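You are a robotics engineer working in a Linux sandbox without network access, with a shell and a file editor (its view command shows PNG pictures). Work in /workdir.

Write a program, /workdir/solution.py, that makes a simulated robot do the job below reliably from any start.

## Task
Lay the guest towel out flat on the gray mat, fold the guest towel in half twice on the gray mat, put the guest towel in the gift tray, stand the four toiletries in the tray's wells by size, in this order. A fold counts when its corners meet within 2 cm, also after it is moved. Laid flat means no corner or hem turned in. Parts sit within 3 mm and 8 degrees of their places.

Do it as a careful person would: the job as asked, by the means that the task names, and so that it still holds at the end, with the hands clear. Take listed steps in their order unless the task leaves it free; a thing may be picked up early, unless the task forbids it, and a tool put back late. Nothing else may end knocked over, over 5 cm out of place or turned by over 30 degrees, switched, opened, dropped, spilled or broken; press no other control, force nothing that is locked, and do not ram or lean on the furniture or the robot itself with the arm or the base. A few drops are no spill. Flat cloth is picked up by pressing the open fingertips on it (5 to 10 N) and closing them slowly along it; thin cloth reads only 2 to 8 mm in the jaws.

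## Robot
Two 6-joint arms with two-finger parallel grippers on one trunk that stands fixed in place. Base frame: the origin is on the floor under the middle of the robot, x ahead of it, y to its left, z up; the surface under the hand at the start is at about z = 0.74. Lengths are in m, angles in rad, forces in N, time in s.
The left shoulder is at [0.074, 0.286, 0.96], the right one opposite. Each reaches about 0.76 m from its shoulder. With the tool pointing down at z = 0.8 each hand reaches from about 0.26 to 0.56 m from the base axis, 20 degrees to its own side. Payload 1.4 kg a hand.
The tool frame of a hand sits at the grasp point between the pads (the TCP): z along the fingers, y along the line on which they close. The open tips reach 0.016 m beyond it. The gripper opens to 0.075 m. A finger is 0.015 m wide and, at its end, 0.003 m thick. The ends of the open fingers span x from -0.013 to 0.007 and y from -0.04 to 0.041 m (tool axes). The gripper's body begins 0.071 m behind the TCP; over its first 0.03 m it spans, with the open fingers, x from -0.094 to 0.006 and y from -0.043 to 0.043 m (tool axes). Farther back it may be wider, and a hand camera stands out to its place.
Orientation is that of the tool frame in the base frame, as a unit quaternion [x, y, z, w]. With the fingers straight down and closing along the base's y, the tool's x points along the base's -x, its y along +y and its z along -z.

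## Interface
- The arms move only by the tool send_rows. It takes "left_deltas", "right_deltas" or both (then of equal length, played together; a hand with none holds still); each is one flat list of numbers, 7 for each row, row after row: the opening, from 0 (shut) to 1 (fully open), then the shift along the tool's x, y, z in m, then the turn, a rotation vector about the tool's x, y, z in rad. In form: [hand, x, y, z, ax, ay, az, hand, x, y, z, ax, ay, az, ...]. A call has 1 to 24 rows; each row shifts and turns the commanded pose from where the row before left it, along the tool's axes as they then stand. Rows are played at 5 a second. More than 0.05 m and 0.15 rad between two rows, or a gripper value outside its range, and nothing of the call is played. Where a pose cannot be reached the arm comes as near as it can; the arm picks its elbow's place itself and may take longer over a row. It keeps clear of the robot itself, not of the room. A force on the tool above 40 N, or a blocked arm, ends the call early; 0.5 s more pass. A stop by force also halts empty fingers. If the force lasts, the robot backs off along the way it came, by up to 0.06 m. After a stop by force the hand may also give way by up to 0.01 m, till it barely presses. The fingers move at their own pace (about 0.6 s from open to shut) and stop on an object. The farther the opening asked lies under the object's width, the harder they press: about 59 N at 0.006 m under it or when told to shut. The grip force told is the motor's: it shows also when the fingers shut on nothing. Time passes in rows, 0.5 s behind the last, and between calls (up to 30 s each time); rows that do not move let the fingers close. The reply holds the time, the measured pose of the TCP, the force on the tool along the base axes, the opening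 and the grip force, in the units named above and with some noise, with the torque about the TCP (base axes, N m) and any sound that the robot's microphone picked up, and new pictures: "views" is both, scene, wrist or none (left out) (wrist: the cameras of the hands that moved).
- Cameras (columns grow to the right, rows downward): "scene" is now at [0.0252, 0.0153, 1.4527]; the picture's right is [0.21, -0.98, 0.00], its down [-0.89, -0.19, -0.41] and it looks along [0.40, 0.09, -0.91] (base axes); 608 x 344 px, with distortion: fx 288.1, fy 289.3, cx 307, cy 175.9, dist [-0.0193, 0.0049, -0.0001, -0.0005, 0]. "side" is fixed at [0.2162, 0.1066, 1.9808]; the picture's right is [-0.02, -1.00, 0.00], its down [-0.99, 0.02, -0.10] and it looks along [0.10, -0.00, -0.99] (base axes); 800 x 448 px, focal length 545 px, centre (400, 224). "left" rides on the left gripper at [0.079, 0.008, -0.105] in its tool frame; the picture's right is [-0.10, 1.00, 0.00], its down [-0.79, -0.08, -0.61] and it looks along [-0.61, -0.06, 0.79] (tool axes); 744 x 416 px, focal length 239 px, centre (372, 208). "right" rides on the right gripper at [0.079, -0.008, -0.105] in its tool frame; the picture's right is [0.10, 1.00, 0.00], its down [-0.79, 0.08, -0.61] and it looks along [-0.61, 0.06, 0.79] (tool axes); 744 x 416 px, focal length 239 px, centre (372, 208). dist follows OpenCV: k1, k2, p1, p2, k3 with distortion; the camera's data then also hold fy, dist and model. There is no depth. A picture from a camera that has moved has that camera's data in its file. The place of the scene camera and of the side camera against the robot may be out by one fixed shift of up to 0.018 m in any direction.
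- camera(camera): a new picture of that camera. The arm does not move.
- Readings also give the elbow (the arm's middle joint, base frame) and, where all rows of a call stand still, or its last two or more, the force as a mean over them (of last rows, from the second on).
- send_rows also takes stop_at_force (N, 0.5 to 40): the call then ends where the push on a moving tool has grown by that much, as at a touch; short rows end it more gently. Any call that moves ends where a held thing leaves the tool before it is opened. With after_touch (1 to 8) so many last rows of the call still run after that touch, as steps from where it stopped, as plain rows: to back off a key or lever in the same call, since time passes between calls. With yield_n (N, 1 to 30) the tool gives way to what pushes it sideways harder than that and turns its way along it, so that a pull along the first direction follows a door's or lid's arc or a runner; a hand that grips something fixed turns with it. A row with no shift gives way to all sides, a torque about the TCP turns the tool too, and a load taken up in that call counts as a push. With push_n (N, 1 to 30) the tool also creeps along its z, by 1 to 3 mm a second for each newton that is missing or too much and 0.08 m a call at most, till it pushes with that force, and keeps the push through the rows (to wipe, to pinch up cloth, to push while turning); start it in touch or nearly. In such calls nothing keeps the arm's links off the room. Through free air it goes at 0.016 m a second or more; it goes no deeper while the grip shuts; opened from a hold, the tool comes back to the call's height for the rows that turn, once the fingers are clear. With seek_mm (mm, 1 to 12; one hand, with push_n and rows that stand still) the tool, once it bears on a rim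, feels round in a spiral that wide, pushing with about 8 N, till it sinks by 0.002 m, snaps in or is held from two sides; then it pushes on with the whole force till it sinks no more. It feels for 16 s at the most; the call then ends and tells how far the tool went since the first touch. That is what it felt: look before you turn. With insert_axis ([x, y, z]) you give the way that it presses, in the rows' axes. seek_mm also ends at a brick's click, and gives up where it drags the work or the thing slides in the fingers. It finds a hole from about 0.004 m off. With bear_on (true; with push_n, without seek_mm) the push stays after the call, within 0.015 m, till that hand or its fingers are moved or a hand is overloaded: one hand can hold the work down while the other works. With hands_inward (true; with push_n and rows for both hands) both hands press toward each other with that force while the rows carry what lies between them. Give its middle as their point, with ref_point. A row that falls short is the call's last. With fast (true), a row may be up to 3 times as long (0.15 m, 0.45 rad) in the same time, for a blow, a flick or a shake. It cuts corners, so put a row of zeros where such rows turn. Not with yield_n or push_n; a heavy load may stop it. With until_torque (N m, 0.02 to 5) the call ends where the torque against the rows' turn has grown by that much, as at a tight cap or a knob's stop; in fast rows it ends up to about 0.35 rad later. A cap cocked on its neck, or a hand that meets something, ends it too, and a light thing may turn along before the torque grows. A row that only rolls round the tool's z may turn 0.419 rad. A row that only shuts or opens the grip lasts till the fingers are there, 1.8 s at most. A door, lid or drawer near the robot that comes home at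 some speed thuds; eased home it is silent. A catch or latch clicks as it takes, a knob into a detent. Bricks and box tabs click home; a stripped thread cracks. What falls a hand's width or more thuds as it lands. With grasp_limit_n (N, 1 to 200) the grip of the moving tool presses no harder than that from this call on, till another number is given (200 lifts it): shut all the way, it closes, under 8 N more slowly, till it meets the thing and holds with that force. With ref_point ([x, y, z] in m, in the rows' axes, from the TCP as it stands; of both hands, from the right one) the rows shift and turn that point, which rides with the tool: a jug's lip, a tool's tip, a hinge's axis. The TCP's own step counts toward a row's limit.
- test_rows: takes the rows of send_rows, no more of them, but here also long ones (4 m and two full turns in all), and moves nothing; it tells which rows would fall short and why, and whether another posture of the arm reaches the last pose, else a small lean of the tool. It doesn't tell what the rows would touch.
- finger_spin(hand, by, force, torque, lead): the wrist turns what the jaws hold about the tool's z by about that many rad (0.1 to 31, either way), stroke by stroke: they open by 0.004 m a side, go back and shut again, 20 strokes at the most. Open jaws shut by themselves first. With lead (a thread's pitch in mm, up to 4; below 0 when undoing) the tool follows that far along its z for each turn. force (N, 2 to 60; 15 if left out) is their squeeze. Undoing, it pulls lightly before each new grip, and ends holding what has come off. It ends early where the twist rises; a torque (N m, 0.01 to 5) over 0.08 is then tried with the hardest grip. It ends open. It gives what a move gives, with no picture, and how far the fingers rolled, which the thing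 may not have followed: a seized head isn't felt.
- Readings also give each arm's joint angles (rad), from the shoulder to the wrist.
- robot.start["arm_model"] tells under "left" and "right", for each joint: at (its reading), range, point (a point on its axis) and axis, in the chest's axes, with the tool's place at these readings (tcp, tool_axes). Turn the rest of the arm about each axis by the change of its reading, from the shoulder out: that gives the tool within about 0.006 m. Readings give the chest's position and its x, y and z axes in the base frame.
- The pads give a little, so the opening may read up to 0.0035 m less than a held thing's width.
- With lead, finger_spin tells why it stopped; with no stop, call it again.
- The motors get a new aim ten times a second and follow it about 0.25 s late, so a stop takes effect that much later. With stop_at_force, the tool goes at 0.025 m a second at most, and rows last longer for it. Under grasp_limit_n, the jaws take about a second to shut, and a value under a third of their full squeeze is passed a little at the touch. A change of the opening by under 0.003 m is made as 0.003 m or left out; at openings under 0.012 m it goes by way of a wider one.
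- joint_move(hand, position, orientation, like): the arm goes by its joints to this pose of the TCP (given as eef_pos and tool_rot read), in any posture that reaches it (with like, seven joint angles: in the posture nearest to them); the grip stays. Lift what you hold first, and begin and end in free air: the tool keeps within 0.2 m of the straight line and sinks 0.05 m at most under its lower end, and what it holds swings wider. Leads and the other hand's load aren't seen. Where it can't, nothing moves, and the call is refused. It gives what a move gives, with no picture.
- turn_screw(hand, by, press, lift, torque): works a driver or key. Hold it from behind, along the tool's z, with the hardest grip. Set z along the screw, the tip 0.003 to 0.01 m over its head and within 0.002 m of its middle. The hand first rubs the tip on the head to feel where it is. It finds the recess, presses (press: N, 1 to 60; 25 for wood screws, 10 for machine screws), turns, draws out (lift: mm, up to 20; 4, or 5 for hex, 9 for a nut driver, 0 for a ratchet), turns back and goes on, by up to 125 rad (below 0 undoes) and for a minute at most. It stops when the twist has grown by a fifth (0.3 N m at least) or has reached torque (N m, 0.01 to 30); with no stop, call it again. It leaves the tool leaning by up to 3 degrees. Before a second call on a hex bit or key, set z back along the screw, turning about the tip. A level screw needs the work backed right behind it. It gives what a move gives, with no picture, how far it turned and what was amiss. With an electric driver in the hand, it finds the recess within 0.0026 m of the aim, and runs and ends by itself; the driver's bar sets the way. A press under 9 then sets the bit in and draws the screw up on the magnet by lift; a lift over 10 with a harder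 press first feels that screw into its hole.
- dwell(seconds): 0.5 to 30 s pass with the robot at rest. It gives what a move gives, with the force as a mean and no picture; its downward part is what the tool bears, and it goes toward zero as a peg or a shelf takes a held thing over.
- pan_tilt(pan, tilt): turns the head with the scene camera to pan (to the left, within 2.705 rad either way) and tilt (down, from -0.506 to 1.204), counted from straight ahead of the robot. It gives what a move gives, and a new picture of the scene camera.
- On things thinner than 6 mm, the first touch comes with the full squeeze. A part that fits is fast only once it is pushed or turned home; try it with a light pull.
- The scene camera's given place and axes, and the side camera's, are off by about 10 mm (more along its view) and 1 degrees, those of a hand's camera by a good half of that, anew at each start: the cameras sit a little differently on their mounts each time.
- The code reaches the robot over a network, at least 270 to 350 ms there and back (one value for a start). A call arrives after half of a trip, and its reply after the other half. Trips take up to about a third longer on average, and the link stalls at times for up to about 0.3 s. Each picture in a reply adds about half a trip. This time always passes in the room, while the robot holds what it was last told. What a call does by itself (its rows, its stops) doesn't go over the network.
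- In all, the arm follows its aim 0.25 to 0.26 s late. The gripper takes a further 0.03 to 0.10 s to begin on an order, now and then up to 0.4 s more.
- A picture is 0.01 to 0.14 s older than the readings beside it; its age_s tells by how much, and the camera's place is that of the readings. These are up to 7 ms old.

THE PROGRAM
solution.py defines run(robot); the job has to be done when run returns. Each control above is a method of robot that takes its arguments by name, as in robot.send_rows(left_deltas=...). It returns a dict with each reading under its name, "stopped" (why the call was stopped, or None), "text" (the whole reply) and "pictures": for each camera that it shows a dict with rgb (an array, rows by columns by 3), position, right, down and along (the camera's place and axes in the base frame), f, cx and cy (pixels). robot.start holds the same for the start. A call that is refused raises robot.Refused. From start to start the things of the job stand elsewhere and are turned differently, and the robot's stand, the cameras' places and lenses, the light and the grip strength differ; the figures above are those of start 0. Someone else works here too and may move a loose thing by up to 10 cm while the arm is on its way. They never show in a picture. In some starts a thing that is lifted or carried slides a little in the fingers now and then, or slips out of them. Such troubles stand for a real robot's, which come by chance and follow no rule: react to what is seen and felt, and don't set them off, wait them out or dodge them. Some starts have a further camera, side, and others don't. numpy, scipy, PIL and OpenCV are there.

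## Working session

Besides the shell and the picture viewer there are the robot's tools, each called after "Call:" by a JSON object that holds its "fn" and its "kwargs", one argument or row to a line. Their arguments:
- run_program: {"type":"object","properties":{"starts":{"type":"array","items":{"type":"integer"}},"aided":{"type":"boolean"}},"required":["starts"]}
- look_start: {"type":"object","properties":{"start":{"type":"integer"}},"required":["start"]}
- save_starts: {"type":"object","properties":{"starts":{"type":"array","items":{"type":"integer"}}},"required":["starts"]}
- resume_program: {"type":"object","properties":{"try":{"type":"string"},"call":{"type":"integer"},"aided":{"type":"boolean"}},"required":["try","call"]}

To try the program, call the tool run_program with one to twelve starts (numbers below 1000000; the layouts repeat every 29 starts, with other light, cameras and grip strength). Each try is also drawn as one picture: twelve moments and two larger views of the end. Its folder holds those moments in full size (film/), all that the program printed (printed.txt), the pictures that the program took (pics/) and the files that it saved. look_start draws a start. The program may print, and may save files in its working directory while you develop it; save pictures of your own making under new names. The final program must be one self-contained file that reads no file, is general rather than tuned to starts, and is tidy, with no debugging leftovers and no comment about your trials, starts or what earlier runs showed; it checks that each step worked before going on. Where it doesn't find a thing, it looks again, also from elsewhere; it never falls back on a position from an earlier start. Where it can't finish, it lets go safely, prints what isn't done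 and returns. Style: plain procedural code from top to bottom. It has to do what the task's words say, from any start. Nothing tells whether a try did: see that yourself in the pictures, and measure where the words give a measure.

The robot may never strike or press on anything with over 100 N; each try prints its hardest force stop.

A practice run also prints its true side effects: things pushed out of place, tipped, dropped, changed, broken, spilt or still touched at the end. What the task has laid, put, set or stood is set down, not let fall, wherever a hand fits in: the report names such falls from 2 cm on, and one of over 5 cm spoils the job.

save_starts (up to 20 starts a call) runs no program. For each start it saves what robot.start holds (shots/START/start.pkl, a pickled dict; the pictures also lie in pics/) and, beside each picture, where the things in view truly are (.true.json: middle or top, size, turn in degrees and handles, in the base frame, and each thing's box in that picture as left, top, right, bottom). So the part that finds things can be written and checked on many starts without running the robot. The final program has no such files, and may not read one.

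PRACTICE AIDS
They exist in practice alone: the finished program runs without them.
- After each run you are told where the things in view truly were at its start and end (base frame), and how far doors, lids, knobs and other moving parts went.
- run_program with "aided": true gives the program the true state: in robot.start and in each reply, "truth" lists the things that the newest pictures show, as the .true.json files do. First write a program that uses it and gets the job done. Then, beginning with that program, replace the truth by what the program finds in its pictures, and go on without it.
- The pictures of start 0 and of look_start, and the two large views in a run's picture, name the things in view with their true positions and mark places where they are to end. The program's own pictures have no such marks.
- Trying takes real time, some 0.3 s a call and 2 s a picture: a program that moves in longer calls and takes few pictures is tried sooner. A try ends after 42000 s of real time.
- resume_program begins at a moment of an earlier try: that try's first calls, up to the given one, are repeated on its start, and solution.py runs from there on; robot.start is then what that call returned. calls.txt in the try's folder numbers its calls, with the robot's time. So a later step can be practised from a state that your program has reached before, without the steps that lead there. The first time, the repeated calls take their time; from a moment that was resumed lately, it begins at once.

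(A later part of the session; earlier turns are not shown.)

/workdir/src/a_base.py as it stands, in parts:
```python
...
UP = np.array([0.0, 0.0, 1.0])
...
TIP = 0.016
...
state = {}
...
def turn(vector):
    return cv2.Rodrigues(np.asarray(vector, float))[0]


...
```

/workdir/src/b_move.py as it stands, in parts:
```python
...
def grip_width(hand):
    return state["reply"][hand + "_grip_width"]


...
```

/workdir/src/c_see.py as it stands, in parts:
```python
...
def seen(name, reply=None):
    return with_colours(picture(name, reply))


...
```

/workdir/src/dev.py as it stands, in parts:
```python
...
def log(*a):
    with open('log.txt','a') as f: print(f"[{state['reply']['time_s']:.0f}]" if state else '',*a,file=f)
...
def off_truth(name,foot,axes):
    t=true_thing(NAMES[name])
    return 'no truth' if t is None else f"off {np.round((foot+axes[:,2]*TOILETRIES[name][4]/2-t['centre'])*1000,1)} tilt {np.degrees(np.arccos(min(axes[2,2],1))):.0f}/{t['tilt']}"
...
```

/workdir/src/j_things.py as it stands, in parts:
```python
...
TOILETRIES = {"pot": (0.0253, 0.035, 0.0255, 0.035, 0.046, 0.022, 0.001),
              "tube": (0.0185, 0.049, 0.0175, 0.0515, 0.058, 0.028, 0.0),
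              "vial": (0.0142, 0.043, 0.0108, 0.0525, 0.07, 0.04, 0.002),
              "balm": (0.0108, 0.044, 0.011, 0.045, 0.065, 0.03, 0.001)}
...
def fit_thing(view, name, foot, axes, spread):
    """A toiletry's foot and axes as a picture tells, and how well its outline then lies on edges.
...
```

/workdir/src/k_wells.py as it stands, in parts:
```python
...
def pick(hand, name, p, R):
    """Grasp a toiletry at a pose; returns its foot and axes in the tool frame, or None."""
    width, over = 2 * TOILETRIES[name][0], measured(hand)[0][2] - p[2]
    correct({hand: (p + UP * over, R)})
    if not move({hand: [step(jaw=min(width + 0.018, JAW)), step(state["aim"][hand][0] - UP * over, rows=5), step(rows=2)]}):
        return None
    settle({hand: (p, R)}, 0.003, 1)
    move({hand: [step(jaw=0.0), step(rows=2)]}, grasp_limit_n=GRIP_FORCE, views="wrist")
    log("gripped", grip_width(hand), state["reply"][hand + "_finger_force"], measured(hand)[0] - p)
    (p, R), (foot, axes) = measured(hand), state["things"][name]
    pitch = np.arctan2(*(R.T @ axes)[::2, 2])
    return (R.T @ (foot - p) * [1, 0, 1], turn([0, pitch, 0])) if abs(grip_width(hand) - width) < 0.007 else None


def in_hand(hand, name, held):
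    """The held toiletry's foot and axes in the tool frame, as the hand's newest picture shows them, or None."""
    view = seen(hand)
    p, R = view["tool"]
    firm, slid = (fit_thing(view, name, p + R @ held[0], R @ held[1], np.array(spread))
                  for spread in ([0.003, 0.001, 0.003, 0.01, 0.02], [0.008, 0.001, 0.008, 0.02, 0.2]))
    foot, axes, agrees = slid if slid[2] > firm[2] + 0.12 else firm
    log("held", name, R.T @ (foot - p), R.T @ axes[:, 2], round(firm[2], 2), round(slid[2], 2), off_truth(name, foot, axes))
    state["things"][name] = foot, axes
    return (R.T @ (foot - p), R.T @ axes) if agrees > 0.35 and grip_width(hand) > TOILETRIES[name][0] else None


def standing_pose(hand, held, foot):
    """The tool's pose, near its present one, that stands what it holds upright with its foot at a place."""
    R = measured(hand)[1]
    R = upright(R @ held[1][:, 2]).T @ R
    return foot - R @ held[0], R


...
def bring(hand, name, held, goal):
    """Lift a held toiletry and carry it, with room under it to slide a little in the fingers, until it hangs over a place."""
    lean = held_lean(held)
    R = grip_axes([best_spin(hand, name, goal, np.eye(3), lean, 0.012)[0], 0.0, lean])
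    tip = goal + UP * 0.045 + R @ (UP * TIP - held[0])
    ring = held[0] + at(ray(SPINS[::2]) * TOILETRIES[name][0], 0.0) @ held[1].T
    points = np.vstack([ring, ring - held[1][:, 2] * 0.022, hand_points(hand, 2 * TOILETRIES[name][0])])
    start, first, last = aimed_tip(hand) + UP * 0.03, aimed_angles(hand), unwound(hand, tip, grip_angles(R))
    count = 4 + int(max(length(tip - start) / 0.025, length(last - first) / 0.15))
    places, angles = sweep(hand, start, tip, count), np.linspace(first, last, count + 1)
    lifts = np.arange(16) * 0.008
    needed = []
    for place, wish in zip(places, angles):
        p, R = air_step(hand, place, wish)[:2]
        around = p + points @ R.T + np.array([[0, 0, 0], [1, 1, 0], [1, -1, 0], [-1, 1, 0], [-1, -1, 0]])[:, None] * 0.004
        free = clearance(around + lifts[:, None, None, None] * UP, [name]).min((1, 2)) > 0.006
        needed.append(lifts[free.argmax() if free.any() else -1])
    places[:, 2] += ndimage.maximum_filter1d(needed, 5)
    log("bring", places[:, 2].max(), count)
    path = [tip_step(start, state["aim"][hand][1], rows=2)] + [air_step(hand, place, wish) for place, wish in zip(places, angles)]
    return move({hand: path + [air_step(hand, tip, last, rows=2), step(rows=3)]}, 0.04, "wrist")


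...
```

```bash
cd /workdir; python3 - <<'EOF'
s=open('src/k_wells.py').read()
old=s[s.index("def in_hand(hand, name, held):"):s.index("def standing_pose")]
new='''def in_hand(hand, name, held):
    """The held toiletry's foot and axes in the tool frame and their agreement with the hand's newest picture, or None."""
    view = seen(hand)
    p, R = view["tool"]
    fit = fit_thing(view, name, p + R @ held[0], R @ held[1], np.array([0.003, 0.001, 0.003, 0.01, 0.02]))
    if fit[2] < max(0.8 * held[2], 0.4):
        slid = max((fit_thing(view, name, p + R @ held[0] - UP * drop, R @ held[1], np.array([0.008, 0.001, 0.008, 0.02, 0.2]))
                    for drop in (0.0, 0.022)), key=lambda fit: fit[2])
        log("slid", fit[2], slid[2])
        fit = slid if slid[2] > fit[2] + 0.12 else fit
    foot, axes, agrees = fit
    log("held", name, R.T @ (foot - p), R.T @ axes[:, 2], round(agrees, 2), off_truth(name, foot, axes))
    state["things"][name] = foot, axes
    return (R.T @ (foot - p), R.T @ axes, agrees) if agrees > 0.35 and grip_width(hand) > TOILETRIES[name][0] else None


'''
s=s.replace(old,new)
s=s.replace("return (R.T @ (foot - p) * [1, 0, 1], turn([0, pitch, 0])) if","return (R.T @ (foot - p) * [1, 0, 1], turn([0, pitch, 0]), 0.0) if")
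s=s.replace("tip = goal + UP * 0.045 + R @ (UP * TIP - held[0])","tip = goal + UP * 0.055 + R @ (UP * TIP - held[0])")
s=s.replace("ring - held[1][:, 2] * 0.022, hand_points","ring - held[1][:, 2] * 0.036, hand_points")
open('src/k_wells.py','w').write(s)
EOF
cat src/d_survey.py src/e_tray.py src/g_towel.py
```

```text
# ---------------------------------------------------------------- the table

MAT, MAT_TOP = np.array([0.2, 0.45]), 0.7413
PARK = {"left": (np.array([0.09, 0.55, 0.98]), tool_axes(1.4)), "right": (np.array([0.26, -0.48, 0.98]), tool_axes(-0.4))}
TOUR = {"left": [(0.40, 0.30, 0.98, 0.0, 0.45), (0.33, 0.10, 0.94, -1.6, 0.0), (0.25, 0.50, 0.92, -0.6, 0.0),
                 (0.38, 0.46, 0.94, 1.8, 0.25)],
        "right": [(0.36, -0.33, 0.98, 0.0, 0.45), (0.33, -0.28, 0.94, 1.4, 0.0), (0.26, 0.04, 0.93, 0.2, 0.2),
                  (0.38, 0.10, 0.94, 2.2, 0.55)]}
ARM_SPREAD = np.array([0.012, 0.012, 0.012, 0.06, 0.05, 0.06, 0.03, 0.004, 0.007, 0.005, 0.01, 0.01, 0.01])
PLAY = np.array([0.005] * 3 + [0.001] * 3)
HEAD_SPREAD = np.array([0.015] * 3 + [0.015] * 3)


def plan_grid(cell, low=(0.0, -0.6), high=(0.9, 1.0)):
    return np.stack(np.meshgrid(np.arange(low[0], high[0], cell), np.arange(low[1], high[1], cell), indexing="ij"), -1)


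def in_frame(points, pose):
    """Points in the frame of something that lies at pose (x, y, heading)."""
    d = np.asarray(points)[..., :2] - pose[:2]
    return np.stack([d @ ray(pose[2]), d @ left_of(ray(pose[2]))], -1)


def from_frame(points, pose):
    points = np.asarray(points, float)
    return pose[:2] + points[..., :1] * ray(pose[2]) + points[..., 1:2] * left_of(ray(pose[2]))


def box_distance(local, half):
    d = np.abs(local) - half
    return length(np.maximum(d, 0)) + np.minimum(d.max(-1), 0)


def best_match(layers, grid, pattern, size, angles):
    """The pose at which a pattern (weights for each layer, by place in its own frame) fits best, and its score."""
    cell = grid[1, 0, 0] - grid[0, 0, 0]
    span = np.arange(-int(size / cell), int(size / cell) + 1) * cell
    local = np.stack(np.meshgrid(span, span, indexing="ij"), -1)
    best = -np.inf, None
    for angle in angles:
        weights = pattern(in_frame(local, np.array([0.0, 0.0, angle])))
        score = sum(cv2.filter2D(layer, -1, w.astype(np.float32), borderType=cv2.BORDER_CONSTANT)
                    for layer, w in zip(layers, weights))
        if score.max() > best[0]:
            best = score.max(), np.append(grid[np.unravel_index(score.argmax(), score.shape)], angle)
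    return best[1], best[0]


def share(mask):
    return mask / max(mask.sum(), 1)


def find_mat(view):
    grid = plan_grid(0.008)
    wood = sample(ramp(view["yellow"], 0.15, 0.3), project(view, at(grid, TABLE)))

    def pattern(local):
        d = box_distance(local, MAT)
        return [share((d > 0) & (d < 0.024)) - 0.5 * share((d < 0) & (d > -0.024)) - 2 * share(d < 0)]
    pose, score = best_match([wood], grid, pattern, 0.55, np.radians(np.arange(-20, 21, 2)))
    return pose if score > 0.25 else None


def rectangle_edges(pose, half, z, channel, inward, count=24):
    corners = at(from_frame(half * np.array([[1, 1], [-1, 1], [-1, -1], [1, -1]]), pose), z)
    return np.vstack([straight_edge(a, b, at(left_of(unit(b - a)), 0.0) * inward, channel, count=count)
                      for a, b in zip(corners, np.roll(corners, -1, 0))])


def calibrate(views, mat):
    """Fit the mat's place and the errors of both arms and of all cameras to the mat's edges."""
    slots = {"scene": np.arange(3, 9), "left": np.arange(9, 22), "right": np.arange(22, 35)}
    home = {h: reading(h, state["robot"].start) for h in HANDS}
    home_lines = {h: joint_lines(h, *home[h]) for h in HANDS}

    def error_of(name, x):
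        error = x[slots[name]]
        if name in HANDS:
            error[7:10] += home[name][0] + error[7:10] - true_pose(name, *home[name], error, home_lines[name])[0]
        return error

    def sights(with_tray):
        found = []
        for k, view in enumerate(views):
            own = 38 + 6 * k + np.arange(6)
            used = np.concatenate([np.arange(3), slots[view["name"]], own, [35, 36, 37]])
            bright = np.percentile(view["light"][view["yellow"] >= np.percentile(view["yellow"], 85)], 75)
            shaded = view["hidden"] | (view["light"] < bright - 0.6) | (view["maps"][TRAY] > 0.7)

            def posed(x, view=view, own=own):
                return nudged(placed(view, error_of(view["name"], x)), x[own] * (view["name"] in HANDS))
            found.append((lambda x, posed=posed, shaded=shaded: (
                {**posed(x), "hidden": shaded}, rectangle_edges(x[:3], MAT, MAT_TOP, WARM, 1, 50)), used))
            if with_tray:
                found.append((lambda x, posed=posed, eye=posed(x)["p"]: (posed(x), tray_edges(x[35:38], eye)[::2]), used))
        return found
    spread = np.concatenate([[0.03] * 3, HEAD_SPREAD, ARM_SPREAD, ARM_SPREAD, [0.03] * 3, *[PLAY] * len(views)])
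    x = np.append(mat, np.zeros(len(spread) - 3))
    centre = x.copy()
    x, counts = fit_outlines(sights(False), x, spread, (40, 28, 18, 11, 7, 4))
    state["mat"] = x[:3]
    tray = find_tray(placed(views[0], error_of("scene", x)))
    if tray is not None:
        x[35:38] = centre[35:38] = tray
        x = fit_outlines(sights(True), x, spread, (5, 4, 3), centre)[0]
    state['slack']=x[38:].reshape(-1,6); state['caltray']=x[35:38]
    names = np.array([view["name"] for view in views])
    if any(counts[names == name, 1].sum() < 0.3 * counts[names == name, 0].sum() for name in slots):
        return False
    state.update(mat=x[:3], head=error_of("scene", x), error={h: error_of(h, x) for h in HANDS})
    state["aim"] = {h: true_pose(h, *state["sent"][h]) for h in HANDS}
    state["counts"] = counts
    for name in slots:
        tints = []
        for view in (placed(view) for view in views if view["name"] == name):
            pixels = project(view, at(from_frame(plan_grid(0.02, -MAT + 0.03, MAT - 0.03), x[:3]), TABLE))
            free = (sample(view["hidden"], pixels, 1.0) == 0) & (sample(view["light"], pixels) > 4.3)
            tint = np.column_stack([sample(view["red"], pixels[free]), sample(view["yellow"], pixels[free])])
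            tints.append(tint[length(tint) < 0.15] + view["cast"])
        if len(np.vstack(tints)) > 20:
            state["cast"][name] = tuple(np.median(np.vstack(tints), 0))
    return True


def survey():
    """Show the mat to all cameras, and learn from its edges how arms and cameras really stand."""
    state["robot"].pan_tilt(pan=0.3, tilt=1.1)
    replies = []
    for stops in zip(*TOUR.values()):
        paths = {h: [step(stop[:3], tool_axes(stop[3], stop[4], bearing(h, stop)), JAW), step()]
                 for h, stop in zip(TOUR, stops)}
        if not move(paths, speed=0.1, views="wrist"):
            return False
        replies.append(state["reply"])
    move({h: [step(*PARK[h])] for h in HANDS}, speed=0.1)
    scene = look("scene")
    views = [scene]
    for hand in HANDS:
        lightest = np.max([reply["pictures"][hand]["rgb"] for reply in replies], 0)
        error = mount_error({**picture(hand, replies[0]), "rgb": lightest})
        if error is None:
            return False
        state["mount"][hand] = error
        views += [seen(hand, reply) for reply in replies]
    mat = find_mat(scene)
    return mat is not None and calibrate(views, mat)


# ---------------------------------------------------------------- the tray

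TRAY_HALF = np.array([0.127, 0.12])
BOARD_HALF = np.array([0.165, 0.135])
WALL, BOARD_TOP, FLOOR, STRIP_TOP, RIM = 0.005, 0.75, 0.7565, 0.769, 0.774
STRIP, WELL_LINE, COMPARTMENT = 0.0507, 0.0862, np.array([-0.036, 0.0])
WELLS = {"pot": (0.0818, 0.026), "vial": (0.0199, 0.0153), "tube": (-0.0381, 0.0193), "balm": (-0.092, 0.0113)}


def tray_edges(pose, seen_from):
    """The tray's outline; its frame's x runs from the towel's compartment to the wells."""
    local = in_frame(seen_from, pose)
    count = 24 if seen_from[2] > 1.2 else 48
    rows = []
    for n in np.array([[1.0, 0, 0], [-1, 0, 0], [0, 1, 0], [0, -1, 0]]):
        t = at(left_of(n), 0.0)
        out, half = np.abs(n[:2]) @ TRAY_HALF, np.abs(t[:2]) @ TRAY_HALF
        beyond = local @ n[:2] - out
        a, b = n * out - t * half, n * out + t * half
        z = BOARD_TOP + 0.001 if beyond > 0 else RIM
        rows.append(straight_edge(at(a, z), at(b, z), n, TRAY, beyond < 0.03 or count > 24, count))
        rows.append(straight_edge(at(a, RIM), at(b, RIM), n, LIGHT, beyond > 0.012, count))
        a, b = n * (out - WALL) - t * (half - WALL), n * (out - WALL) + t * (half - WALL)
        a[0], b[0] = min(a[0], STRIP), min(b[0], STRIP)
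        shown, top = local @ n[:2] < a @ n - 0.03, STRIP_TOP if n[0] > 0 else RIM
        rows.append(straight_edge(at(a, top), at(b, top), -n, LIGHT, shown))
        rows.append(straight_edge(at(a, FLOOR), at(b, FLOOR), n, LIGHT, shown))
    for along, radius in WELLS.values():
        centre = np.array([WELL_LINE, along])
        n = at(ray(heading(centre - local) + np.linspace(-1.1, 1.1, 14)), 0.0)
        slant = length(centre - local) / (seen_from[2] - RIM)
        rows.append(edge(at(centre, STRIP_TOP) + n * radius, at(left_of(n), 0.0), -n, LIGHT, slant > 0.2))
        rows.append(edge(at(centre, FLOOR) + n * radius, at(left_of(n), 0.0), n, LIGHT, 0.2 < slant < 80 * radius)[3:-3])
    rows = np.vstack(rows)
    rows[:, :9] = (rows[:, :9].reshape(-1, 3) @ turn(UP * pose[2]).T).reshape(-1, 9)
    rows[:, :2] += pose[:2]
    return rows


def tray_solids(pose):
    """The tray as boxes that the hands keep clear of."""
    (u, v), wall = TRAY_HALF, WALL / 2
    boxes = [((0, 0), (u, v), FLOOR), (((u + STRIP) / 2, 0), ((u - STRIP) / 2, v), STRIP_TOP)]
    for sign in (1, -1):
        boxes += [((sign * (u - wall), 0), (wall, v), RIM), ((0, sign * (v - wall)), (u, wall), RIM)]
    return {f"tray {k}": (np.append(from_frame(middle, pose), pose[2]), np.array(half), 0.0, top)
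            for k, (middle, half, top) in enumerate(boxes)}


def fit_tray(view, pose, windows=(4, 3, 2), spread=(0.02, 0.02, 0.1)):
    pose, counts = fit_outlines([(lambda x: (view, tray_edges(x, view["p"])), range(3))], pose, spread, windows)
    return pose, counts[0]


def find_tray(view):
    grid = plan_grid(0.006, (0.1, -0.5), (0.85, 0.8))
    brown = sample(view["maps"][TRAY], project(view, at(grid, RIM - 0.005)))
    brown *= box_distance(in_frame(grid, state["mat"]), MAT) < 0.12

    def pattern(local):
        d = box_distance(local, TRAY_HALF)
        return [0.5 * share(d < 0) + 0.5 * share((d < 0) & (d > -0.02)) - share((d > 0) & (d < 0.02))]
    rough, score = best_match([brown], grid, pattern, 0.2, np.radians(np.arange(0, 90, 3)))
    if score < 0.4:
        return None
    fits = [fit_tray(view, rough + [0, 0, k * np.pi / 2], (6, 4, 3, 2)) for k in range(4)]
    pose, counts = max(fits, key=lambda fit: fit[1][1] / max(fit[1][0], 1))
    state['tray_scores']=[round(f[1][1]/f[1][0],2) for f in fits]
    return pose if counts[1] > 0.3 * counts[0] else None


def find_board(view, tray):
    """The dark board that tray and toiletries stand on; the robot's plate may hide its near side."""
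    grid = plan_grid(0.005, (0.0, -0.5), (0.85, 0.8))
    light = sample(view["light"], project(view, at(grid, BOARD_TOP)))
    off_mat = box_distance(in_frame(grid, state["mat"]), MAT)
    dark = ramp(np.percentile(light[off_mat < 0], 75) - light, 0.3, 0.55) - 0.5
    dark *= (box_distance(in_frame(grid, tray), TRAY_HALF) > 0.012) & (off_mat < 0.02) & (grid[..., 0] > 0.2)

    def pattern(local):
        d = box_distance(local, BOARD_HALF)
        return [share((d < 0) & (d > -0.03)) + share(d < 0) - share((d > 0) & (d < 0.015))]
    pose, score = best_match([dark.astype(np.float32)], grid, pattern, 0.24, state["mat"][2] + np.radians(np.arange(-15, 16, 3)))
    clear = {**view, "hidden": view["maps"][TRAY] > 0.5}
    sight = (lambda x: (clear, rectangle_edges(x, BOARD_HALF, BOARD_TOP, LIGHT, 1, 40)), range(3))
    return fit_outlines([sight], pose, (0.02, 0.02, 0.05), (6, 4, 3))[0] if score > 0.1 else None

# ---------------------------------------------------------------- seeing the towel

LONG, SHORT, CLOTH_TOP = 0.376, 0.258, 0.745


def cloth(view):
    glare = (view["rgb"][..., 2] > 245) * (view["yellow"] < -0.04)
    return ramp(np.maximum(-view["yellow"], 2.6 * view["red"] * glare), 0.12, 0.22) * (view["red"] > -0.05) * ~view["hidden"]


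def outline(view, centre, size, cell, z=CLOTH_TOP):
    """The rim of the largest patch of cloth around a place, anticlockwise, and which of its points are really seen."""
    grid = plan_grid(cell, centre - size, centre + size)
    pixels = project(view, at(grid, z))
    mask = grown(grown(sample(cloth(view), pixels) > 0.5, 1), -1)
    rims = cv2.findContours(mask.astype(np.uint8), cv2.RETR_EXTERNAL, cv2.CHAIN_APPROX_NONE)[0]
    rim = max(rims, key=cv2.contourArea)[:, 0, ::-1] if rims else []
    if len(rim) * cell < 0.08:
        return None, None
    blind = sample(view["hidden"], pixels, 1.0) > 0
    blind[[0, -1]] = blind[:, [0, -1]] = True
    points, shown = grid[rim[:, 0], rim[:, 1]], ~grown(blind, 3)[rim[:, 0], rim[:, 1]]
    run = np.append(0, np.cumsum(length(np.roll(points, -1, 0) - points)))
    even = np.searchsorted(run, np.arange(0, run[-1], 0.002)) % len(points)
    points, shown = points[even], shown[even]
    return (points, shown) if area(points) > 0 else (points[::-1], shown[::-1])


def area(rim):
    return 0.5 * (left_of(rim) * np.roll(rim, -1, 0)).sum()


def tips(rim, shown):
    """The rim's pointed places: where, their angle, and which way the rim runs on from them and back."""
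    span = min(16, len(rim) // 5)
    ahead, behind = unit(np.roll(rim, -span, 0) - rim), unit(np.roll(rim, span, 0) - rim)
    angle = np.arctan2((left_of(ahead) * behind).sum(1), (ahead * behind).sum(1)) % (2 * np.pi)
    sharpest = (angle == ndimage.minimum_filter1d(angle, span, mode="wrap")) & (angle < 2.3) & shown
    found = []
    for k in np.nonzero(sharpest)[0]:
        around = np.roll(rim, span + 2 - k, 0)[:2 * span + 5]
        on, back = unit(around[-3:].mean(0) - around[span + 5:span + 8].mean(0)), unit(around[:3].mean(0) - around[span - 3:span].mean(0))
        nose = around[span - 3:span + 8]
        found.append(dict(at=nose[np.argmin(nose @ (on + back))], angle=angle[k], index=k, on=on, back=back))
    return found


def towel_outline(z=CLOTH_TOP):
    return outline(look("scene"), state["mat"][:2], 0.6, 0.002, z)


def drift(view, rim, spot, size, z=CLOTH_TOP):
    """How far a hand camera sees the cloth around a spot shifted from this rim; None where they don't match."""
    near, shown = outline(view, spot, size + 0.03, 0.0015, z)
    near = [] if near is None else near[shown & (length(near - spot) < size)]
    if len(near) < 15:
        return None
    tree, shift = cKDTree(np.vstack([rim, (rim + np.roll(rim, 1, 0)) / 2])), np.zeros(2)
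    for cell, blur in ((0.003, 0.005), (0.0005, 0.003)):
        shifts = shift + plan_grid(cell, [-6 * cell] * 2, [6.5 * cell] * 2).reshape(-1, 2)
        match = np.exp(-0.5 * (tree.query(near - shifts[:, None])[0] / blur) ** 2).mean(1)
        shift = shifts[np.argmax(match - (length(shifts) / 0.05) ** 2)]
    return shift if match.max() > 0.35 else None


def bow(rim, a, b):
    """How far the rim strays from the straight line between two of its points."""
    first, last = (np.argmin(length(rim - p)) for p in (a, b))
    between = np.roll(rim, -first, 0)[:(last - first) % len(rim) + 1]
    return np.abs((between - a) @ left_of(unit(b - a))).max()


def corners_of(rim):
    """Where the sides of a four-sided rim meet: near left, near right, far right, far left."""
    angle = wrap(np.radians(cv2.minAreaRect(rim.astype(np.float32))[2]), np.pi / 2)
    corners = []
    for k in np.argmax(rim @ ray(angle + np.pi * np.array([0.75, 1.25, 1.75, 0.25])).T, 0):
        around = np.roll(rim, -k, 0)
        sides = [cv2.fitLine(part.astype(np.float32), cv2.DIST_L2, 0, 1e-4, 1e-4)[:, 0] for part in (around[7:35], around[-34:-6])]
        normals = np.array([left_of(side[:2]) for side in sides])
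        square = abs(np.linalg.det(normals)) > 0.7
        corners.append(np.linalg.solve(normals, [n @ side[2:] for n, side in zip(normals, sides)]) if square else rim[k])
    return np.array(corners, float)


def unevenness(rim, shown, size):
    """How far the rim is from a rectangle of this size (ahead, sideways); 1 is the limit."""
    corners = corners_of(rim)
    after = np.roll(corners, -1, 0)
    sides = length(after - corners) - np.tile(size[::-1] - 0.007, 2)
    diagonals = length(corners[:2] - corners[2:]) - length(size - 0.007)
    cut = cKDTree(rim).query(corners)[0]
    bows = [bow(rim, a, b) for a, b in zip(corners, after)]
    return np.array([np.abs(sides).max() / 0.015, np.abs(diagonals).max() / 0.018, cut.max() / 0.0088, max(bows) / 0.016, 2.0 * (~shown).any()])


def near_hem(rim, found):
    """The two corners of a clean long hem that faces the robot, left one first, or None."""
    pairs = []
    for a in found:
        for b in found:
            hem = b["at"] - a["at"]
            if LONG - 0.04 < length(hem) < LONG + 0.02 and unit(hem)[1] < -0.7:
                blunt = max(abs(a["angle"] - 1.57), abs(b["angle"] - 1.57))
                pairs.append((abs(length(hem) - LONG) / 0.04 + bow(rim, a["at"], b["at"]) / 0.04 + blunt / 0.8, a, b))
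    score, a, b = min(pairs, key=lambda pair: pair[0], default=(np.inf, None, None))
    return (a, b) if score < 1.7 else None


def corner_near(view, guess, ahead, outward):
    """Where a hand camera sees the corner that points ahead and outward, near a guess; None if it doesn't."""
    rim, shown = outline(view, guess, 0.09, 0.0015)
    if rim is None or not shown.any():
        return None
    a, b = ((rim[shown] - guess) @ np.column_stack([ahead, outward])).T
    tip = np.argmax(a + 0.6 * b)
    hem = a[(np.abs(b - b[tip] + 0.025) < 0.017) & (np.abs(a - a[tip]) < 0.012)]
    side = b[(np.abs(a - a[tip] + 0.017) < 0.01) & (np.abs(b - b[tip]) < 0.01)]
    return guess + ahead * np.median(hem) + outward * np.median(side) if min(len(hem), len(side)) > 3 else None
```

```bash
cd /workdir; cat src/h_cloth.py
```

```text
# ---------------------------------------------------------------- gripping cloth

DEPTH, INSET, LAYER = 0.026, 0.02, 0.0036
TURNS = np.stack(np.meshgrid(np.linspace(-1, 1, 9), np.arange(-18, 19) * 0.05, [0, 0.2, 0.45]), -1).reshape(-1, 3)


def clamp(edge_at, inward, side, depth=DEPTH, layers=1, play=0.3):
    """A grip on an edge: one fingertip pins the cloth, on this side of the yaw, and the other scoops the edge up."""
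    rise = LAYER * layers
    return dict(spot=edge_at + inward * depth, inward=inward, side=side, depth=depth, layers=layers, rise=rise, floor=MAT_TOP,
                yaw=heading(inward) - side * np.pi / 2, tilt=0.0, play=play, kind="clamp", jaw=min(depth + 0.01 + 0.6 * rise, JAW))


def landing(edge_at, inward, side, depth=DEPTH, layers=1, floor=MAT_TOP, play=0.3):
    """A grip as it sets its edge down: only the pinning fingertip touches."""
    return {**clamp(edge_at, inward, side, depth, layers, play), "floor": floor, "kind": "landing"}


def nip(spot, inward, side, jaw, layers, floor=MAT_TOP):
    """A grip from above: both fingertips draw the cloth up into a ridge."""
    return {**clamp(spot, inward, side, 0.0, layers, 0.1), "floor": floor, "kind": "nip", "jaw": jaw}


def clamp_pose(grip, jaw, yaw, tilt, lean):
    """The fingertips' middle and the hand's angles when a grip has closed to this opening."""
    jaw *= grip["kind"] != "nip"
    cant = {"landing": -0.12, "nip": 0.0, "clamp": np.arcsin(grip["rise"] / max(jaw, 0.008 + 1.1 * grip["rise"]))}[grip["kind"]] - lean
    place = grip["spot"] - grip["side"] * left_of(ray(yaw)) * jaw * np.cos(cant)[..., None] / 2
    height = grip["floor"] + grip["rise"] - jaw * np.sin(cant) / 2 + 0.005 * np.abs(np.sin(tilt))
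    return at(place, height), np.stack([yaw, grip["side"] * cant, tilt], -1)


def clamp_step(grip, jaw, shift, rows=1):
    tip, angles = clamp_pose(grip, max(jaw, 0.004 + grip["rise"]), *grip["turn"])
    return tip_step(tip + shift, grip_axes(angles), jaw, rows)


def fit_turn(hand, grip):
    """Choose the yaw, tilt and lean that reach and room allow for a grip; returns their cost."""
    def lack_of(turns):
        lack = 0.0
        for jaw in (grip["jaw"], 0.004 + grip["rise"]):
            tip, angles = clamp_pose(grip, jaw, *turns.T)
            axes = grip_axes(angles)
            pressed = tip - axes[..., 2] * TIP - UP * 0.006
            lack = lack + shortfall(hand, tip, axes, jaw) + np.maximum(0.5 - reach_margin(hand, pressed, axes) / 0.09, 0)
        return lack
    changes = TURNS[(TURNS[:, 2] == 0) | (grip["kind"] == "landing")] * [grip["play"], 1, 1] - [0, grip["tilt"], 0]
    options = changes + [grip["yaw"], grip["tilt"], 0]
    grip["turn"], cost = cheapest(options, length(changes * [2, 1, 0.8]), lack_of)
    return cost


def holding(hand):
    return state["jaw"][hand] == 0 and grip_width(hand) > 0.0018


def press(hand, force, jaw=None):
    """Let the fingertips sink till they bear on what is under them, and open or close them along it."""
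    down = {"insert_axis": (-state["aim"][hand][1][2]).tolist()} if abs(aimed_angles(hand)[2]) > 0.15 else {}
    move({hand: [step(jaw=jaw, rows=9)]}, push_n=force, views=DEV_VIEWS if jaw is not None else None, **down)


def take(hand, grip, rim):
    """Grip the cloth where it lies as the rim tells, with a second try; returns whether the hand holds it."""
    fit_turn(hand, grip)
    for _ in range(2):
        tip, angles = clamp_pose(grip, grip["jaw"], *grip["turn"])
        if not travel({hand: (tip + UP * 0.06, angles)}, JAW, "wrist"):
            return False
        shift = drift(seen(hand), rim, grip["spot"], 0.22 if grip["kind"] == "nip" else 0.06 + 0.015 * grip["layers"], MAT_TOP + 0.004 * grip["layers"])
        log("drift", hand, shift, grip["turn"], grip["spot"])
        if shift is None:
            return False
        over = clamp_step(grip, grip["jaw"], at(shift, 0.007 + 0.002 * grip["layers"]), 3)
        if not move({hand: [over]}):
            return False
        settle({hand: over[:2]}, 0.002, 2)
        press(hand, 8.0 if grip["kind"] == "nip" else 6.5)
        log("down", hand, fingertip(hand) - tip - at(shift, 0.0), grip_angles(measured(hand)[1]), state["reply"][hand + "_ft_force"])
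        if grip["kind"] == "nip":
            press(hand, 8.0, 0.0)
        else:
            sunk = aimed_tip(hand) - tip + at(-0.008 * ray(angles[0]) * np.sin(angles[2]), 0.001 - 0.002 * ramp(length(tip[:2] - arm_base(hand)), 0.22, 0.32))
            move({hand: [clamp_step(grip, jaw, sunk) for jaw in np.arange(grip["jaw"], 0.0085 + grip["rise"], -0.004)]})
            move({hand: [clamp_step(grip, 0.0, sunk + UP * 0.0003 * k) for k in range(4)]}, views=DEV_VIEWS)
        log("closed", hand, fingertip(hand) - clamp_pose(grip, 0.004 + grip["rise"], *grip["turn"])[0] - at(shift, 0.0), grip_width(hand), state["reply"][hand + "_ft_force"])
        if holding(hand):
            grip["spot"] = grip["spot"] + shift
            return True
    return False


def carry(tracks, speed=0.035, views=None):
    """Lead gripping hands along their tracks (fingertip place and wished angles); returns whether they still hold."""
    moved = move({h: [air_step(h, tip, wish) for tip, wish in track] for h, track in tracks.items()}, speed, views)
    return moved and all(holding(h) for h in tracks)


def hover(grip, back, height, cant):
    """A track's stop over a grip's place, so far toward the cloth's body, with the fingers leaning that way."""
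    yaw, tilt, lean = grip["turn"]
    return at(grip["spot"] + grip["inward"] * back, grip["floor"] + height), (yaw, grip["side"] * (cant - 1.5 * lean), tilt)


def laying(grip, hang, drag):
    """The track that brushes hanging cloth down, so that it lies flat behind its edge when that has come to a grip's place."""
    stops = [(hang + drag + 0.01, hang + 0.04, 0.15), (hang + drag - 0.025, hang, 0.25),
             (hang + drag - 0.08, hang - 0.045, 0.3), (0.025, 0.028 + grip["rise"], 0.3)]
    return [hover(grip, *stop) for stop in stops]


def steady_tilt(hand, grip, track_of):
    """Give a grip the tilt that also serves the track that goes with it; returns what the two cost."""
    fit_turn(hand, grip)
    grip["tilt"] = grip["turn"][1]
    for tip, (yaw, cant, _) in track_of(grip):
        grip["tilt"] = eased(hand, tip, (yaw, cant, grip["tilt"]), 0.008)[0][2]
    cost = fit_turn(hand, grip)
    return cost + 0.5 * abs(grip["turn"][1]) + max(eased(hand, tip, wish, 0.008)[1] for tip, wish in track_of(grip))


def set_down(grips):
    """Pin the held edges at these places, let them unroll, and lift the hands off."""
    over = {h: clamp_step(grip, 0.0, UP * 0.012, 2) for h, grip in grips.items()}
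    move({h: [leg] for h, leg in over.items()})
    settle({h: leg[:2] for h, leg in over.items()})
    if state.get("fine"): move({h: [step()] for h in over}, views=DEV_VIEWS)
    tw("over")
    paths = {}
    for hand, grip in grips.items():
        log("set", hand, measured(hand)[0] - over[hand][0], grip["spot"], grip["turn"])
        off = state["aim"][hand][0] - over[hand][0] - UP * 0.002
        paths[hand] = [clamp_step(grip, 0.0, off, 3)]
        paths[hand] += [clamp_step(grip, jaw, off) for jaw in np.linspace(0.008 + grip["rise"], grip["jaw"], 8)]
        paths[hand] += [clamp_step(grip, grip["jaw"], off + UP * z, 2) for z in (0.0, 0.025, 0.07)]
    if DEV_VIEWS and state.get("fine"):
        move({h: path[:1] for h, path in paths.items()}, views=DEV_VIEWS); tw("pinned")
        if grip["kind"] == "nip":
            press(hand, 6.5); press(hand, 6.5, grip["jaw"]); tw("opened")
        else:
            move({h: path[1:10] for h, path in paths.items()}, views=DEV_VIEWS); tw("opened")
        paths = {h: path[10:] for h, path in paths.items()}
    move(paths, views=DEV_VIEWS if state.get("fine") else None)


def let_go():
    """Lower whatever cloth the hands hold onto the mat, and open them."""
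    for hand in HANDS:
        tip, angles = aimed_tip(hand), aimed_angles(hand)
        if holding(hand) and tip[2] > 0.8:
            low = at(from_frame([0.08, SIDE[hand] * 0.13], state["place"]), 0.77)
            carry({hand: [(at(low, tip[2]), angles), (low, angles * [1, 0, 0])]})
    for hand in HANDS:
        if state["jaw"][hand] == 0:
            move({hand: [air_step(hand, aimed_tip(hand) + UP * z, aimed_angles(hand), 0.04, 3) for z in (0.0, 0.06)]})


# ---------------------------------------------------------------- laying the towel flat

def hem_clamp(place, hand):
    return clamp(from_frame([0.0, SIDE[hand] * (LONG / 2 - INSET)], place), ray(place[2]), -1)


def work_place():
    """Where the flat towel lies best for both hands: the middle of its near hem, and the heading across it."""
    mat, options = state["mat"], []
    near = max(0.014 - MAT[0], 0.255 - mat[0])
    for v in np.arange(-0.15, MAT[1] - LONG / 2 - 0.02, 0.01):
        place = np.append(from_frame([near, v], mat), mat[2])
        rim = from_frame(box_points([0, -LONG / 2, 0], [SHORT, LONG / 2, 0], (9, 9, 1))[:, :2], place)
        room = min(box_distance(in_frame(rim, pose), half).min() - rounding for pose, half, rounding, _ in state["solids"].values())
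        if room > 0.025 and len(options) < 8:
            far = mirrored(hem_clamp(place, "right"), from_frame([SHORT / 2 + 0.022, INSET + 0.01 - LONG / 2], place), 1)
            cost = fit_turn("right", hem_clamp(place, "right")) + fit_turn("right", far)
            cost += fit_turn("left", clamp(from_frame([0.09, -LONG / 2], place), left_of(ray(mat[2])), 1, 0.035, 2, 0.15))
            options.append((cost - 8 * min(room, 0.045) + 2 * v, place))
    log("place", [(round(float(c), 2), round(float(p[1]), 3)) for c, p in options])
    return min(options, key=lambda option: option[0])[1] if options else None


def corner_clamp(tip, onward, side, inset=INSET):
    """A grip on the hem that runs on from a tip, or on the one that runs back from it."""
    along = tip["on"] if onward else tip["back"]
    return {**clamp(tip["at"] + along * inset, left_of(along) * (1 if onward else -1), side, play=0.45), "inset": inset}


def free_corner(rim, shown):
    """A grip for the left hand on what looks most like a free corner."""
    options = []
    for tip in tips(rim, shown):
        for side in (1, -1):
            grip = corner_clamp(tip, False, side)
            looks = 0.8 * abs(tip["angle"] - 1.57) - 8 * length(tip["at"] - rim.mean(0)) + 3 * tip["at"][0]
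            options.append((looks + 0.3 * fit_turn("left", grip) + 0.3 * (side > 0), grip))
    cost, grip = min(options, key=lambda option: option[0], default=(np.inf, None))
    return grip if cost < 1.5 else None


def swing(grip, middle, low):
    """Open the heap by the held corner, which ends within the right hand's reach.

    Low, the corner peels the heap open over its far side; otherwise the towel is hung up and trailed out."""
    place = state["place"]
    for u in (0.1, 0.075, 0.05, 0.025):
        anchor = np.append(from_frame([u, 0.005 - LONG / 2], place), place[2] + 0.2)
        if fit_turn("right", clamp(from_frame([0.0, INSET], anchor), ray(place[2]), -1)) < 0.75:
            break
    end = landing(from_frame([INSET, 0.0], anchor), left_of(ray(anchor[2])), -grip["side"], play=0.9)
    log("anchor", anchor, fit_turn("left", end), end["turn"])
    start, first = aimed_tip("left")[:2], aimed_angles("left") * [1, 0, 0]
    last = unwound("left", end["spot"], [end["turn"][0], 0, 0])
    if low:
        out, over = middle[0] + 0.09, min(anchor[1], middle[1] - 0.3)
        stops = [((start + [out, start[1] - 0.03]) / 2, 0.075, 0.2), ([out, start[1] - 0.04], 0.1, 0.4),
                 ([out - 0.01, (start[1] + over) / 2 - 0.03], 0.1, 0.6), ([out - 0.04, over], 0.1, 0.8),
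                 (from_frame([0.07, 0.01], anchor), 0.07, 1.0)]
    else:
        top = from_frame([0.12, LONG / 2 + 0.06], place)
        stops = [(middle, 0.2, 0.2), ((middle + top) / 2, 0.33, 0.6), (top, 0.35, 1.0)]
        stops += [(top + (end["spot"] - top) * run, z, 1.0) for run, z in ((0.05, 0.33), (0.2, 0.28), (0.5, 0.17), (0.8, 0.07))]
    track = [(at(xy, CLOTH_TOP + z), first + (last - first) * turned) for xy, z, turned in [(start, 0.035, 0.0)] + stops]
    if not carry({"left": track + [hover(end, 0.01, 0.025, 0.2)]}, 0.03):
        return False
    set_down({"left": end})
    return True


def hem_pairs(rim, shown):
    """Pairs of the rim's tips, in the rim's order, each with a doubt that they end a long hem."""
    found, pairs = tips(rim, shown), []

    def run(a, b):
        return (b["index"] - a["index"]) % len(rim) * 0.002

    def short_hem(a, b):
        square = max(a["angle"], b["angle"]) < 1.95
        return square and 0.2 < length(b["at"] - a["at"]) < SHORT + 0.01 and 0.225 < run(a, b) < SHORT + 0.028 and bow(rim, a["at"], b["at"]) < 0.03
    for a in found:
        for b in found:
            chord = b["at"] - a["at"]
            if 0.14 < length(chord) < LONG + 0.07 and run(a, b) < 0.5 and not short_hem(a, b):
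                beside = any(short_hem(c, a) or short_hem(b, c) for c in found)
                doubt = 4 * sum(max(tip["angle"] - 1.85, 0) for tip in (a, b)) - 0.7 * beside
                doubt += (6 if beside else 20) * max(0.3 - run(a, b), 0) + 12 * max(run(a, b) - 0.41, 0) + 15 * max(length(chord) - LONG, 0)
                doubt += 4 * (1 - max(a["on"] @ unit(chord), -b["back"] @ unit(chord)))
                doubt += sum(2 * max(2 - c["angle"], 0) for c in found if 0 < run(a, c) < run(a, b))
                pairs.append((doubt, a, b))
    return sorted(pairs, key=lambda pair: pair[0])


def long_hem(rim, shown, far_doubt):
    """Grips for both hands on what looks like the corners of a long hem, or None."""
    pairs = [(doubt + far_doubt * (b["at"][1] > a["at"][1]), a, b) for doubt, a, b in hem_pairs(rim, shown)]
    for doubt, a, b in sorted(pairs, key=lambda pair: pair[0])[:4]:
        near = b["at"][1] < a["at"][1]
        clean = bow(rim, a["at"], b["at"]) < 0.025 and length(a["at"] - b["at"]) > LONG - 0.04
        grips = {}
        for hand, tip in (("right", b if near else a), ("left", a if near else b)):
            inset = V["wide"] if clean and (tip["angle"] < 1.62 or hand == "right") else INSET
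            grips[hand] = corner_clamp(tip, tip is a, -1 if near else 1, inset)
        cost = sum(fit_turn(h, grip) for h, grip in grips.items())
        true = [length(state["T"][:, :2] - tip["at"]) for tip in (a, b)]
        log("pair", "".join("ABCD"[d.argmin()] if d.min() < 0.02 else "-" for d in true), round(doubt, 2), round(cost, 2), length(a["at"] - b["at"]), [g["inset"] for g in grips.values()], a["angle"], b["angle"])
        if doubt < 1.5 and cost < 10 and length(grips["left"]["spot"] - grips["right"]["spot"]) > 0.16:
            return grips
    return None


def spread(held):
    """With a long hem in both hands: hang the towel, and lay it down toward the robot."""
    place, hang, lifts = state["place"], SHORT - DEPTH, {}
    sideways = {h: SIDE[h] * (LONG / 2 - grip["inset"] - 0.001) for h, grip in held.items()}
    for hand, grip in held.items():
        start, first = aimed_tip(hand), aimed_angles(hand) * [1, 0, 1]
        top, wish = from_frame([0.1, sideways[hand] - SIDE[hand] * 0.004], place), np.array([place[2] + np.pi / 2, 0, first[2]])
        lifts[hand] = [(at(start[:2] + (top - start[:2]) * run - grip["inward"] * back, MAT_TOP + z), first + (wish - first) * run)
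                       for run, back, z in ((0.0, 0.01, 0.025), (0.4, 0.035, 0.07), (0.8, 0.02, 0.18), (1, 0.0, 0.29))]
    if not carry(lifts, 0.035, DEV_SCENE):
        return False
    tw("hung1")
    lacking = sideways["left"] - sideways["right"] - length(fingertip("left") - fingertip("right"))
    sideways["left"] -= lacking * (lacking > 0.016)
    grips = {h: landing(from_frame([0.0, sideways[h]], place), ray(place[2]), -1) for h in HANDS}
    for drag in (0.05, 0.035, 0.02, 0.005):
        costs = [steady_tilt(h, grip, lambda grip: laying(grip, hang, drag)) for h, grip in grips.items()]
        if max(costs) < 10:
            break
    log("spread", lacking, drag, costs, [g["turn"] for g in grips.values()])
    tracks = {h: laying(grip, hang, drag) for h, grip in grips.items()}
    if not carry({h: [((aimed_tip(h) + top) / 2, wish), (top, wish)] for h, ((top, wish), *_) in tracks.items()}, 0.035):
        return False
    move({h: [step(rows=3)] for h in HANDS})
    if not carry(tracks, 0.028):
        return False
    set_down(grips)
    return True
```

```bash
cd /workdir; cat src/i_fold.py src/x7.py
```

```text
# ---------------------------------------------------------------- folding

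def arc(grip, crease, radius, height):
    """The track that turns a gripped edge over a crease that lies so far inward of the grip."""
    return [hover(grip, crease + radius * run, height * z, cant)
            for run, z, cant in ((-0.6, 0.7, V["cant"] * 0.7), (0.0, 1.0, 0.0), (0.5, 0.8, -V["cant"] * 0.7))]


def mirrored(grip, edge_at, below):
    """The grip as it sets its edge down at a place, turned over, on so many layers."""
    return {**landing(edge_at, -grip["inward"], -grip["side"], grip["depth"], grip["layers"], MAT_TOP + LAYER * below), "tilt": grip["tilt"]}


def first_fold(rim):
    """Lift the near hem, which draws the far one within reach, and lay it on that."""
    near_left, near_right, far_right, far_left = corners_of(rim)
    along = unit(near_left - near_right)
    ahead, grips = -left_of(along), {}

    def track_of(grip):
        return [hover(grip, *stop) for stop in ((0.0, 0.03, 0.3), (-0.035, 0.14, 0.2), (-0.02, 0.1, 0.0), (0.015, 0.075, -0.3))]
    for hand, corner in (("right", near_right), ("left", near_left)):
        grips[hand] = clamp(corner - SIDE[hand] * along * INSET, ahead, -1, V["depth1"], play=0.15)
        steady_tilt(hand, grips[hand], track_of)
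    if not all(take(h, grip, rim) for h, grip in grips.items()):
        return False
    tracks = {h: track_of(grip) for h, grip in grips.items()}
    corners = {h: grip["spot"] + ahead * 0.11 + SIDE[h] * along * INSET for h, grip in grips.items()}
    for back, height in ((0.016, 0.05), (0.003, 0.025)):
        if not carry({h: track + track[-1:] for h, track in tracks.items()}, 0.025, "wrist"):
            return False
        tw("hover")
        landings = {}
        for hand, grip in grips.items():
            outward = SIDE[hand] * along
            corner = corner_near(seen(hand), corners[hand], ahead, outward)
            true = state["T"][[k for k in range(4) if state["T"][k, 2] < 0.752]]
            true = true[length(true[:, :2] - corners[hand]).argmin(), :2] if len(true) else corners[hand]
            log("far", hand, corners[hand], corner, true)
            corners[hand] = true - 0.003 * (ahead + outward) if corner is None or length(corner - true) > 0.012 else corner
            landings[hand] = mirrored(grip, corners[hand] - outward * (INSET - 0.003) + along * V["glide"] - ahead * (0.05 - grip["depth"]), 1)
            log("landing", fit_turn(hand, landings[hand]))
        tracks = {h: [hover(end, back, height, 0.3)] for h, end in landings.items()}
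    if not carry(tracks, 0.025):
        return False
    set_down(landings)
    return True


def second_fold(rim):
    """Lay the strip's right end on its left one."""
    near_left, near_right, far_right, far_left = corners_of(rim)
    along = unit(far_left - far_right)
    grip = clamp(far_right + unit(near_right - far_right) * V["from2"], along, 1, V["depth2"], 2, play=0.15)
    crease = length(far_left - far_right) / 2 - grip["depth"]

    def track_of(grip):
        return [hover(grip, 0.012, 0.035, V["cant"] * 0.8), *arc(grip, crease, crease - 0.02, V["high2"])]
    log("fold2", steady_tilt("left", grip, track_of))
    end = mirrored(grip, far_left + unit(near_left - far_left) * V["from2"] - along * V["short2"], 2)
    fit_turn("left", end)
    if not take("left", grip, rim):
        return False
    for k, stop in enumerate(track_of(grip)):
        if not carry({"left": [stop]}, 0.025, DEV_BOTH if k == 2 else None):
            return False
        if k == 2: tw("arc")
    if not carry({"left": [hover(end, 0.005, 0.045, 0.3)]}, 0.025, DEV_BOTH):
        return False
    tw("hover2")
    set_down({"left": end})
    return True


def middle_fold(rim):
    """Lift the strip by its middle, so that both halves hang together, and lay them down."""
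    corners = corners_of(rim)
    near_left, near_right, far_right, far_left = corners
    along = unit(far_left + near_left - far_right - near_right)
    grip = nip((far_left + far_right) / 2 + left_of(along) * V["from2"], along, 1, 0.06, 2)
    if not take("left", grip, rim):
        return False
    hang = LONG / 2 - 0.028
    end = landing(grip["spot"] - along * 0.11 + left_of(along) * 0.02, along, 1, 0.035, 4)
    log("fold2", steady_tilt("left", end, lambda grip: laying(grip, hang, 0.04)))
    if not carry({"left": [hover(grip, 0.0, z, 0.0) for z in (0.1, 0.21, 0.21)]}, 0.03, DEV_BOTH):
        return False
    tw("lifted2")
    track = laying(end, hang, 0.04)
    if not carry({"left": track[:1] * 4}, 0.03) or not carry({"left": track}, 0.022):
        return False
    set_down({"left": end})
    return True


def move_to_tray(rim, how, tray=True):
    """Take all four layers by their open end, and lay the towel into the tray."""
    corners = corners_of(rim)
    near_left, near_right, far_right, far_left = corners
    inward = unit(far_right + near_right - far_left - near_left)
    edge_at = far_left + unit(near_left - far_left) * V["from3"]
    grip = nip(edge_at + inward * 0.05, inward, -1, JAW, 4) if how == "nip" else clamp(edge_at, inward, -1, 0.058, 4, play=0.15)
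    if how == "crease":
        inward = -inward
        grip = clamp((far_right + near_right) / 2, inward, 1, 0.055, 4, play=0.15)
    side = grip["side"]
    to_middle = in_frame(corners.mean(0), np.append(grip["spot"], heading(inward)))
    hang, options = LONG / 2 - 0.06, []
    for lie in state["tray"][2] + np.array([0.5, -0.5]) * np.pi if tray else [heading(inward)]:
        middle = from_frame([(STRIP - TRAY_HALF[0] + WALL) / 2, 0.0], state["tray"]) if tray else corners.mean(0)
        spot, floor = from_frame(-to_middle + [0.005, 0], np.append(middle, lie)), FLOOR if tray else MAT_TOP
        end = nip(spot, ray(lie), side, JAW, 4, floor) if how == "nip" else landing(spot - ray(lie) * grip["depth"], ray(lie), side, grip["depth"], 4, floor, 0.1)
        options.append((steady_tilt("left", end, lambda grip: laying(grip, hang, 0.01)), end))
    log("into", how, [(round(c, 2), l["turn"], l["spot"]) for c, l in options])
    end = min(options, key=lambda option: option[0])[1]
    if not take("left", grip, rim):
        return False
    lean = 0.3 if how == "nip" else 0.6
    lift = [hover(grip, *stop) for stop in ((0.005, 0.04, lean), (0.04, 0.1, 0.7 * lean), (0.09, 0.16, 0.2), (0.11, 0.22, 0.0))]
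    if not carry({"left": lift}, 0.03, DEV_BOTH):
        return False
    tw("lifted4")
    track = laying(end, hang, 0.01)
    start, first, (top, wish) = aimed_tip("left"), aimed_angles("left"), track[0]
    last = unwound("left", top, wish)
    if tray and not carry({"left": [(start + (at(top, 0.98) - start) * t, first + (last - first) * t) for t in (0.25, 0.5, 0.75, 1)]}, 0.04):
        return False
    if not carry({"left": track[:1] * 4}, 0.03) or not carry({"left": track}, 0.022):
        return False
    set_down({"left": end})
    return True

DEV_VIEWS,DEV_SCENE,DEV_BOTH='wrist','scene','both'
def run(robot):
    global V
    n=startno(); robot=Spy(robot); begin(robot); v=n//29%12
    middle=v%3>0
    V=dict(wide=0.045,depth1=(0.043,0.05)[v%2],glide=0.0 if middle else 0.012,from2=(0.05,0.06,0.045)[v%3],from3=0.05,depth2=0.052,high2=0.06,cant=0.6,short2=0.0,
           carry=[('clamp','nip'),('nip','clamp'),('crease','clamp'),('nip','crease')][v%4]); log(V)
    ok=survey(); log('survey',ok,state.get('mat'),state.get('caltray'),true_thing('gift tray'))
    truth_solids()
    state['place']=work_place(); log('place',state['place'])
    flat=False; spreads=0; swings=0
    for attempt in range(7):
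        park(HANDS); rim,shown=towel_outline(); tw(f'look{attempt}')
        uneven=unevenness(rim,shown,np.array([SHORT,LONG])); log('uneven',uneven); opened=true_thing('guest towel')['lies_open']
        if uneven.max()<1 or (opened>0.985 and spreads>1): flat=True; break
        if state['reply']['time_s']>190: break
        grips=long_hem(rim,shown,1.2 if attempt==1 else 0.5) if attempt and spreads<3 else None
        if grips:
            if not(all(take(h,g,rim) for h,g in grips.items()) and spread(grips)): log('MISS'); let_go()
            spreads+=1
        else:
            grip=free_corner(rim,shown); spreads=0; swings+=1
            if not(grip and take('left',grip,rim) and swing(grip,rim.mean(0),swings==1)): log('MISS'); let_go()
    if not flat: return
    log('FLAT'); state['fine']=True
    if not first_fold(rim): return log('MISS')
    park(HANDS); rim,shown=towel_outline(0.749); c=tw('fold1'); log('uneven',unevenness(rim,shown,np.array([SHORT/2,LONG])),corners_of(rim))
    if state['reply']['time_s']>270: return
    if not (middle_fold if middle else second_fold)(rim): return log('MISS')
    park(HANDS); rim,shown=towel_outline(0.757); c=tw('fold2'); log('uneven',unevenness(rim,shown,np.array([SHORT/2,LONG/2])),corners_of(rim))
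    for k,how in enumerate(V['carry']):
        last=k==1 or state['reply']['time_s']>235
        if state['reply']['time_s']>275 or np.ptp(c[:,:2],axis=0).max()>0.06 and 'fake' not in os.getcwd(): return
        if not move_to_tray(rim,how,last): return log('MISS')
        park(HANDS); rim,shown=towel_outline(0.757); c=tw('moved'); log('tray',in_frame(state['T'],state['tray']))
        if last: return
```

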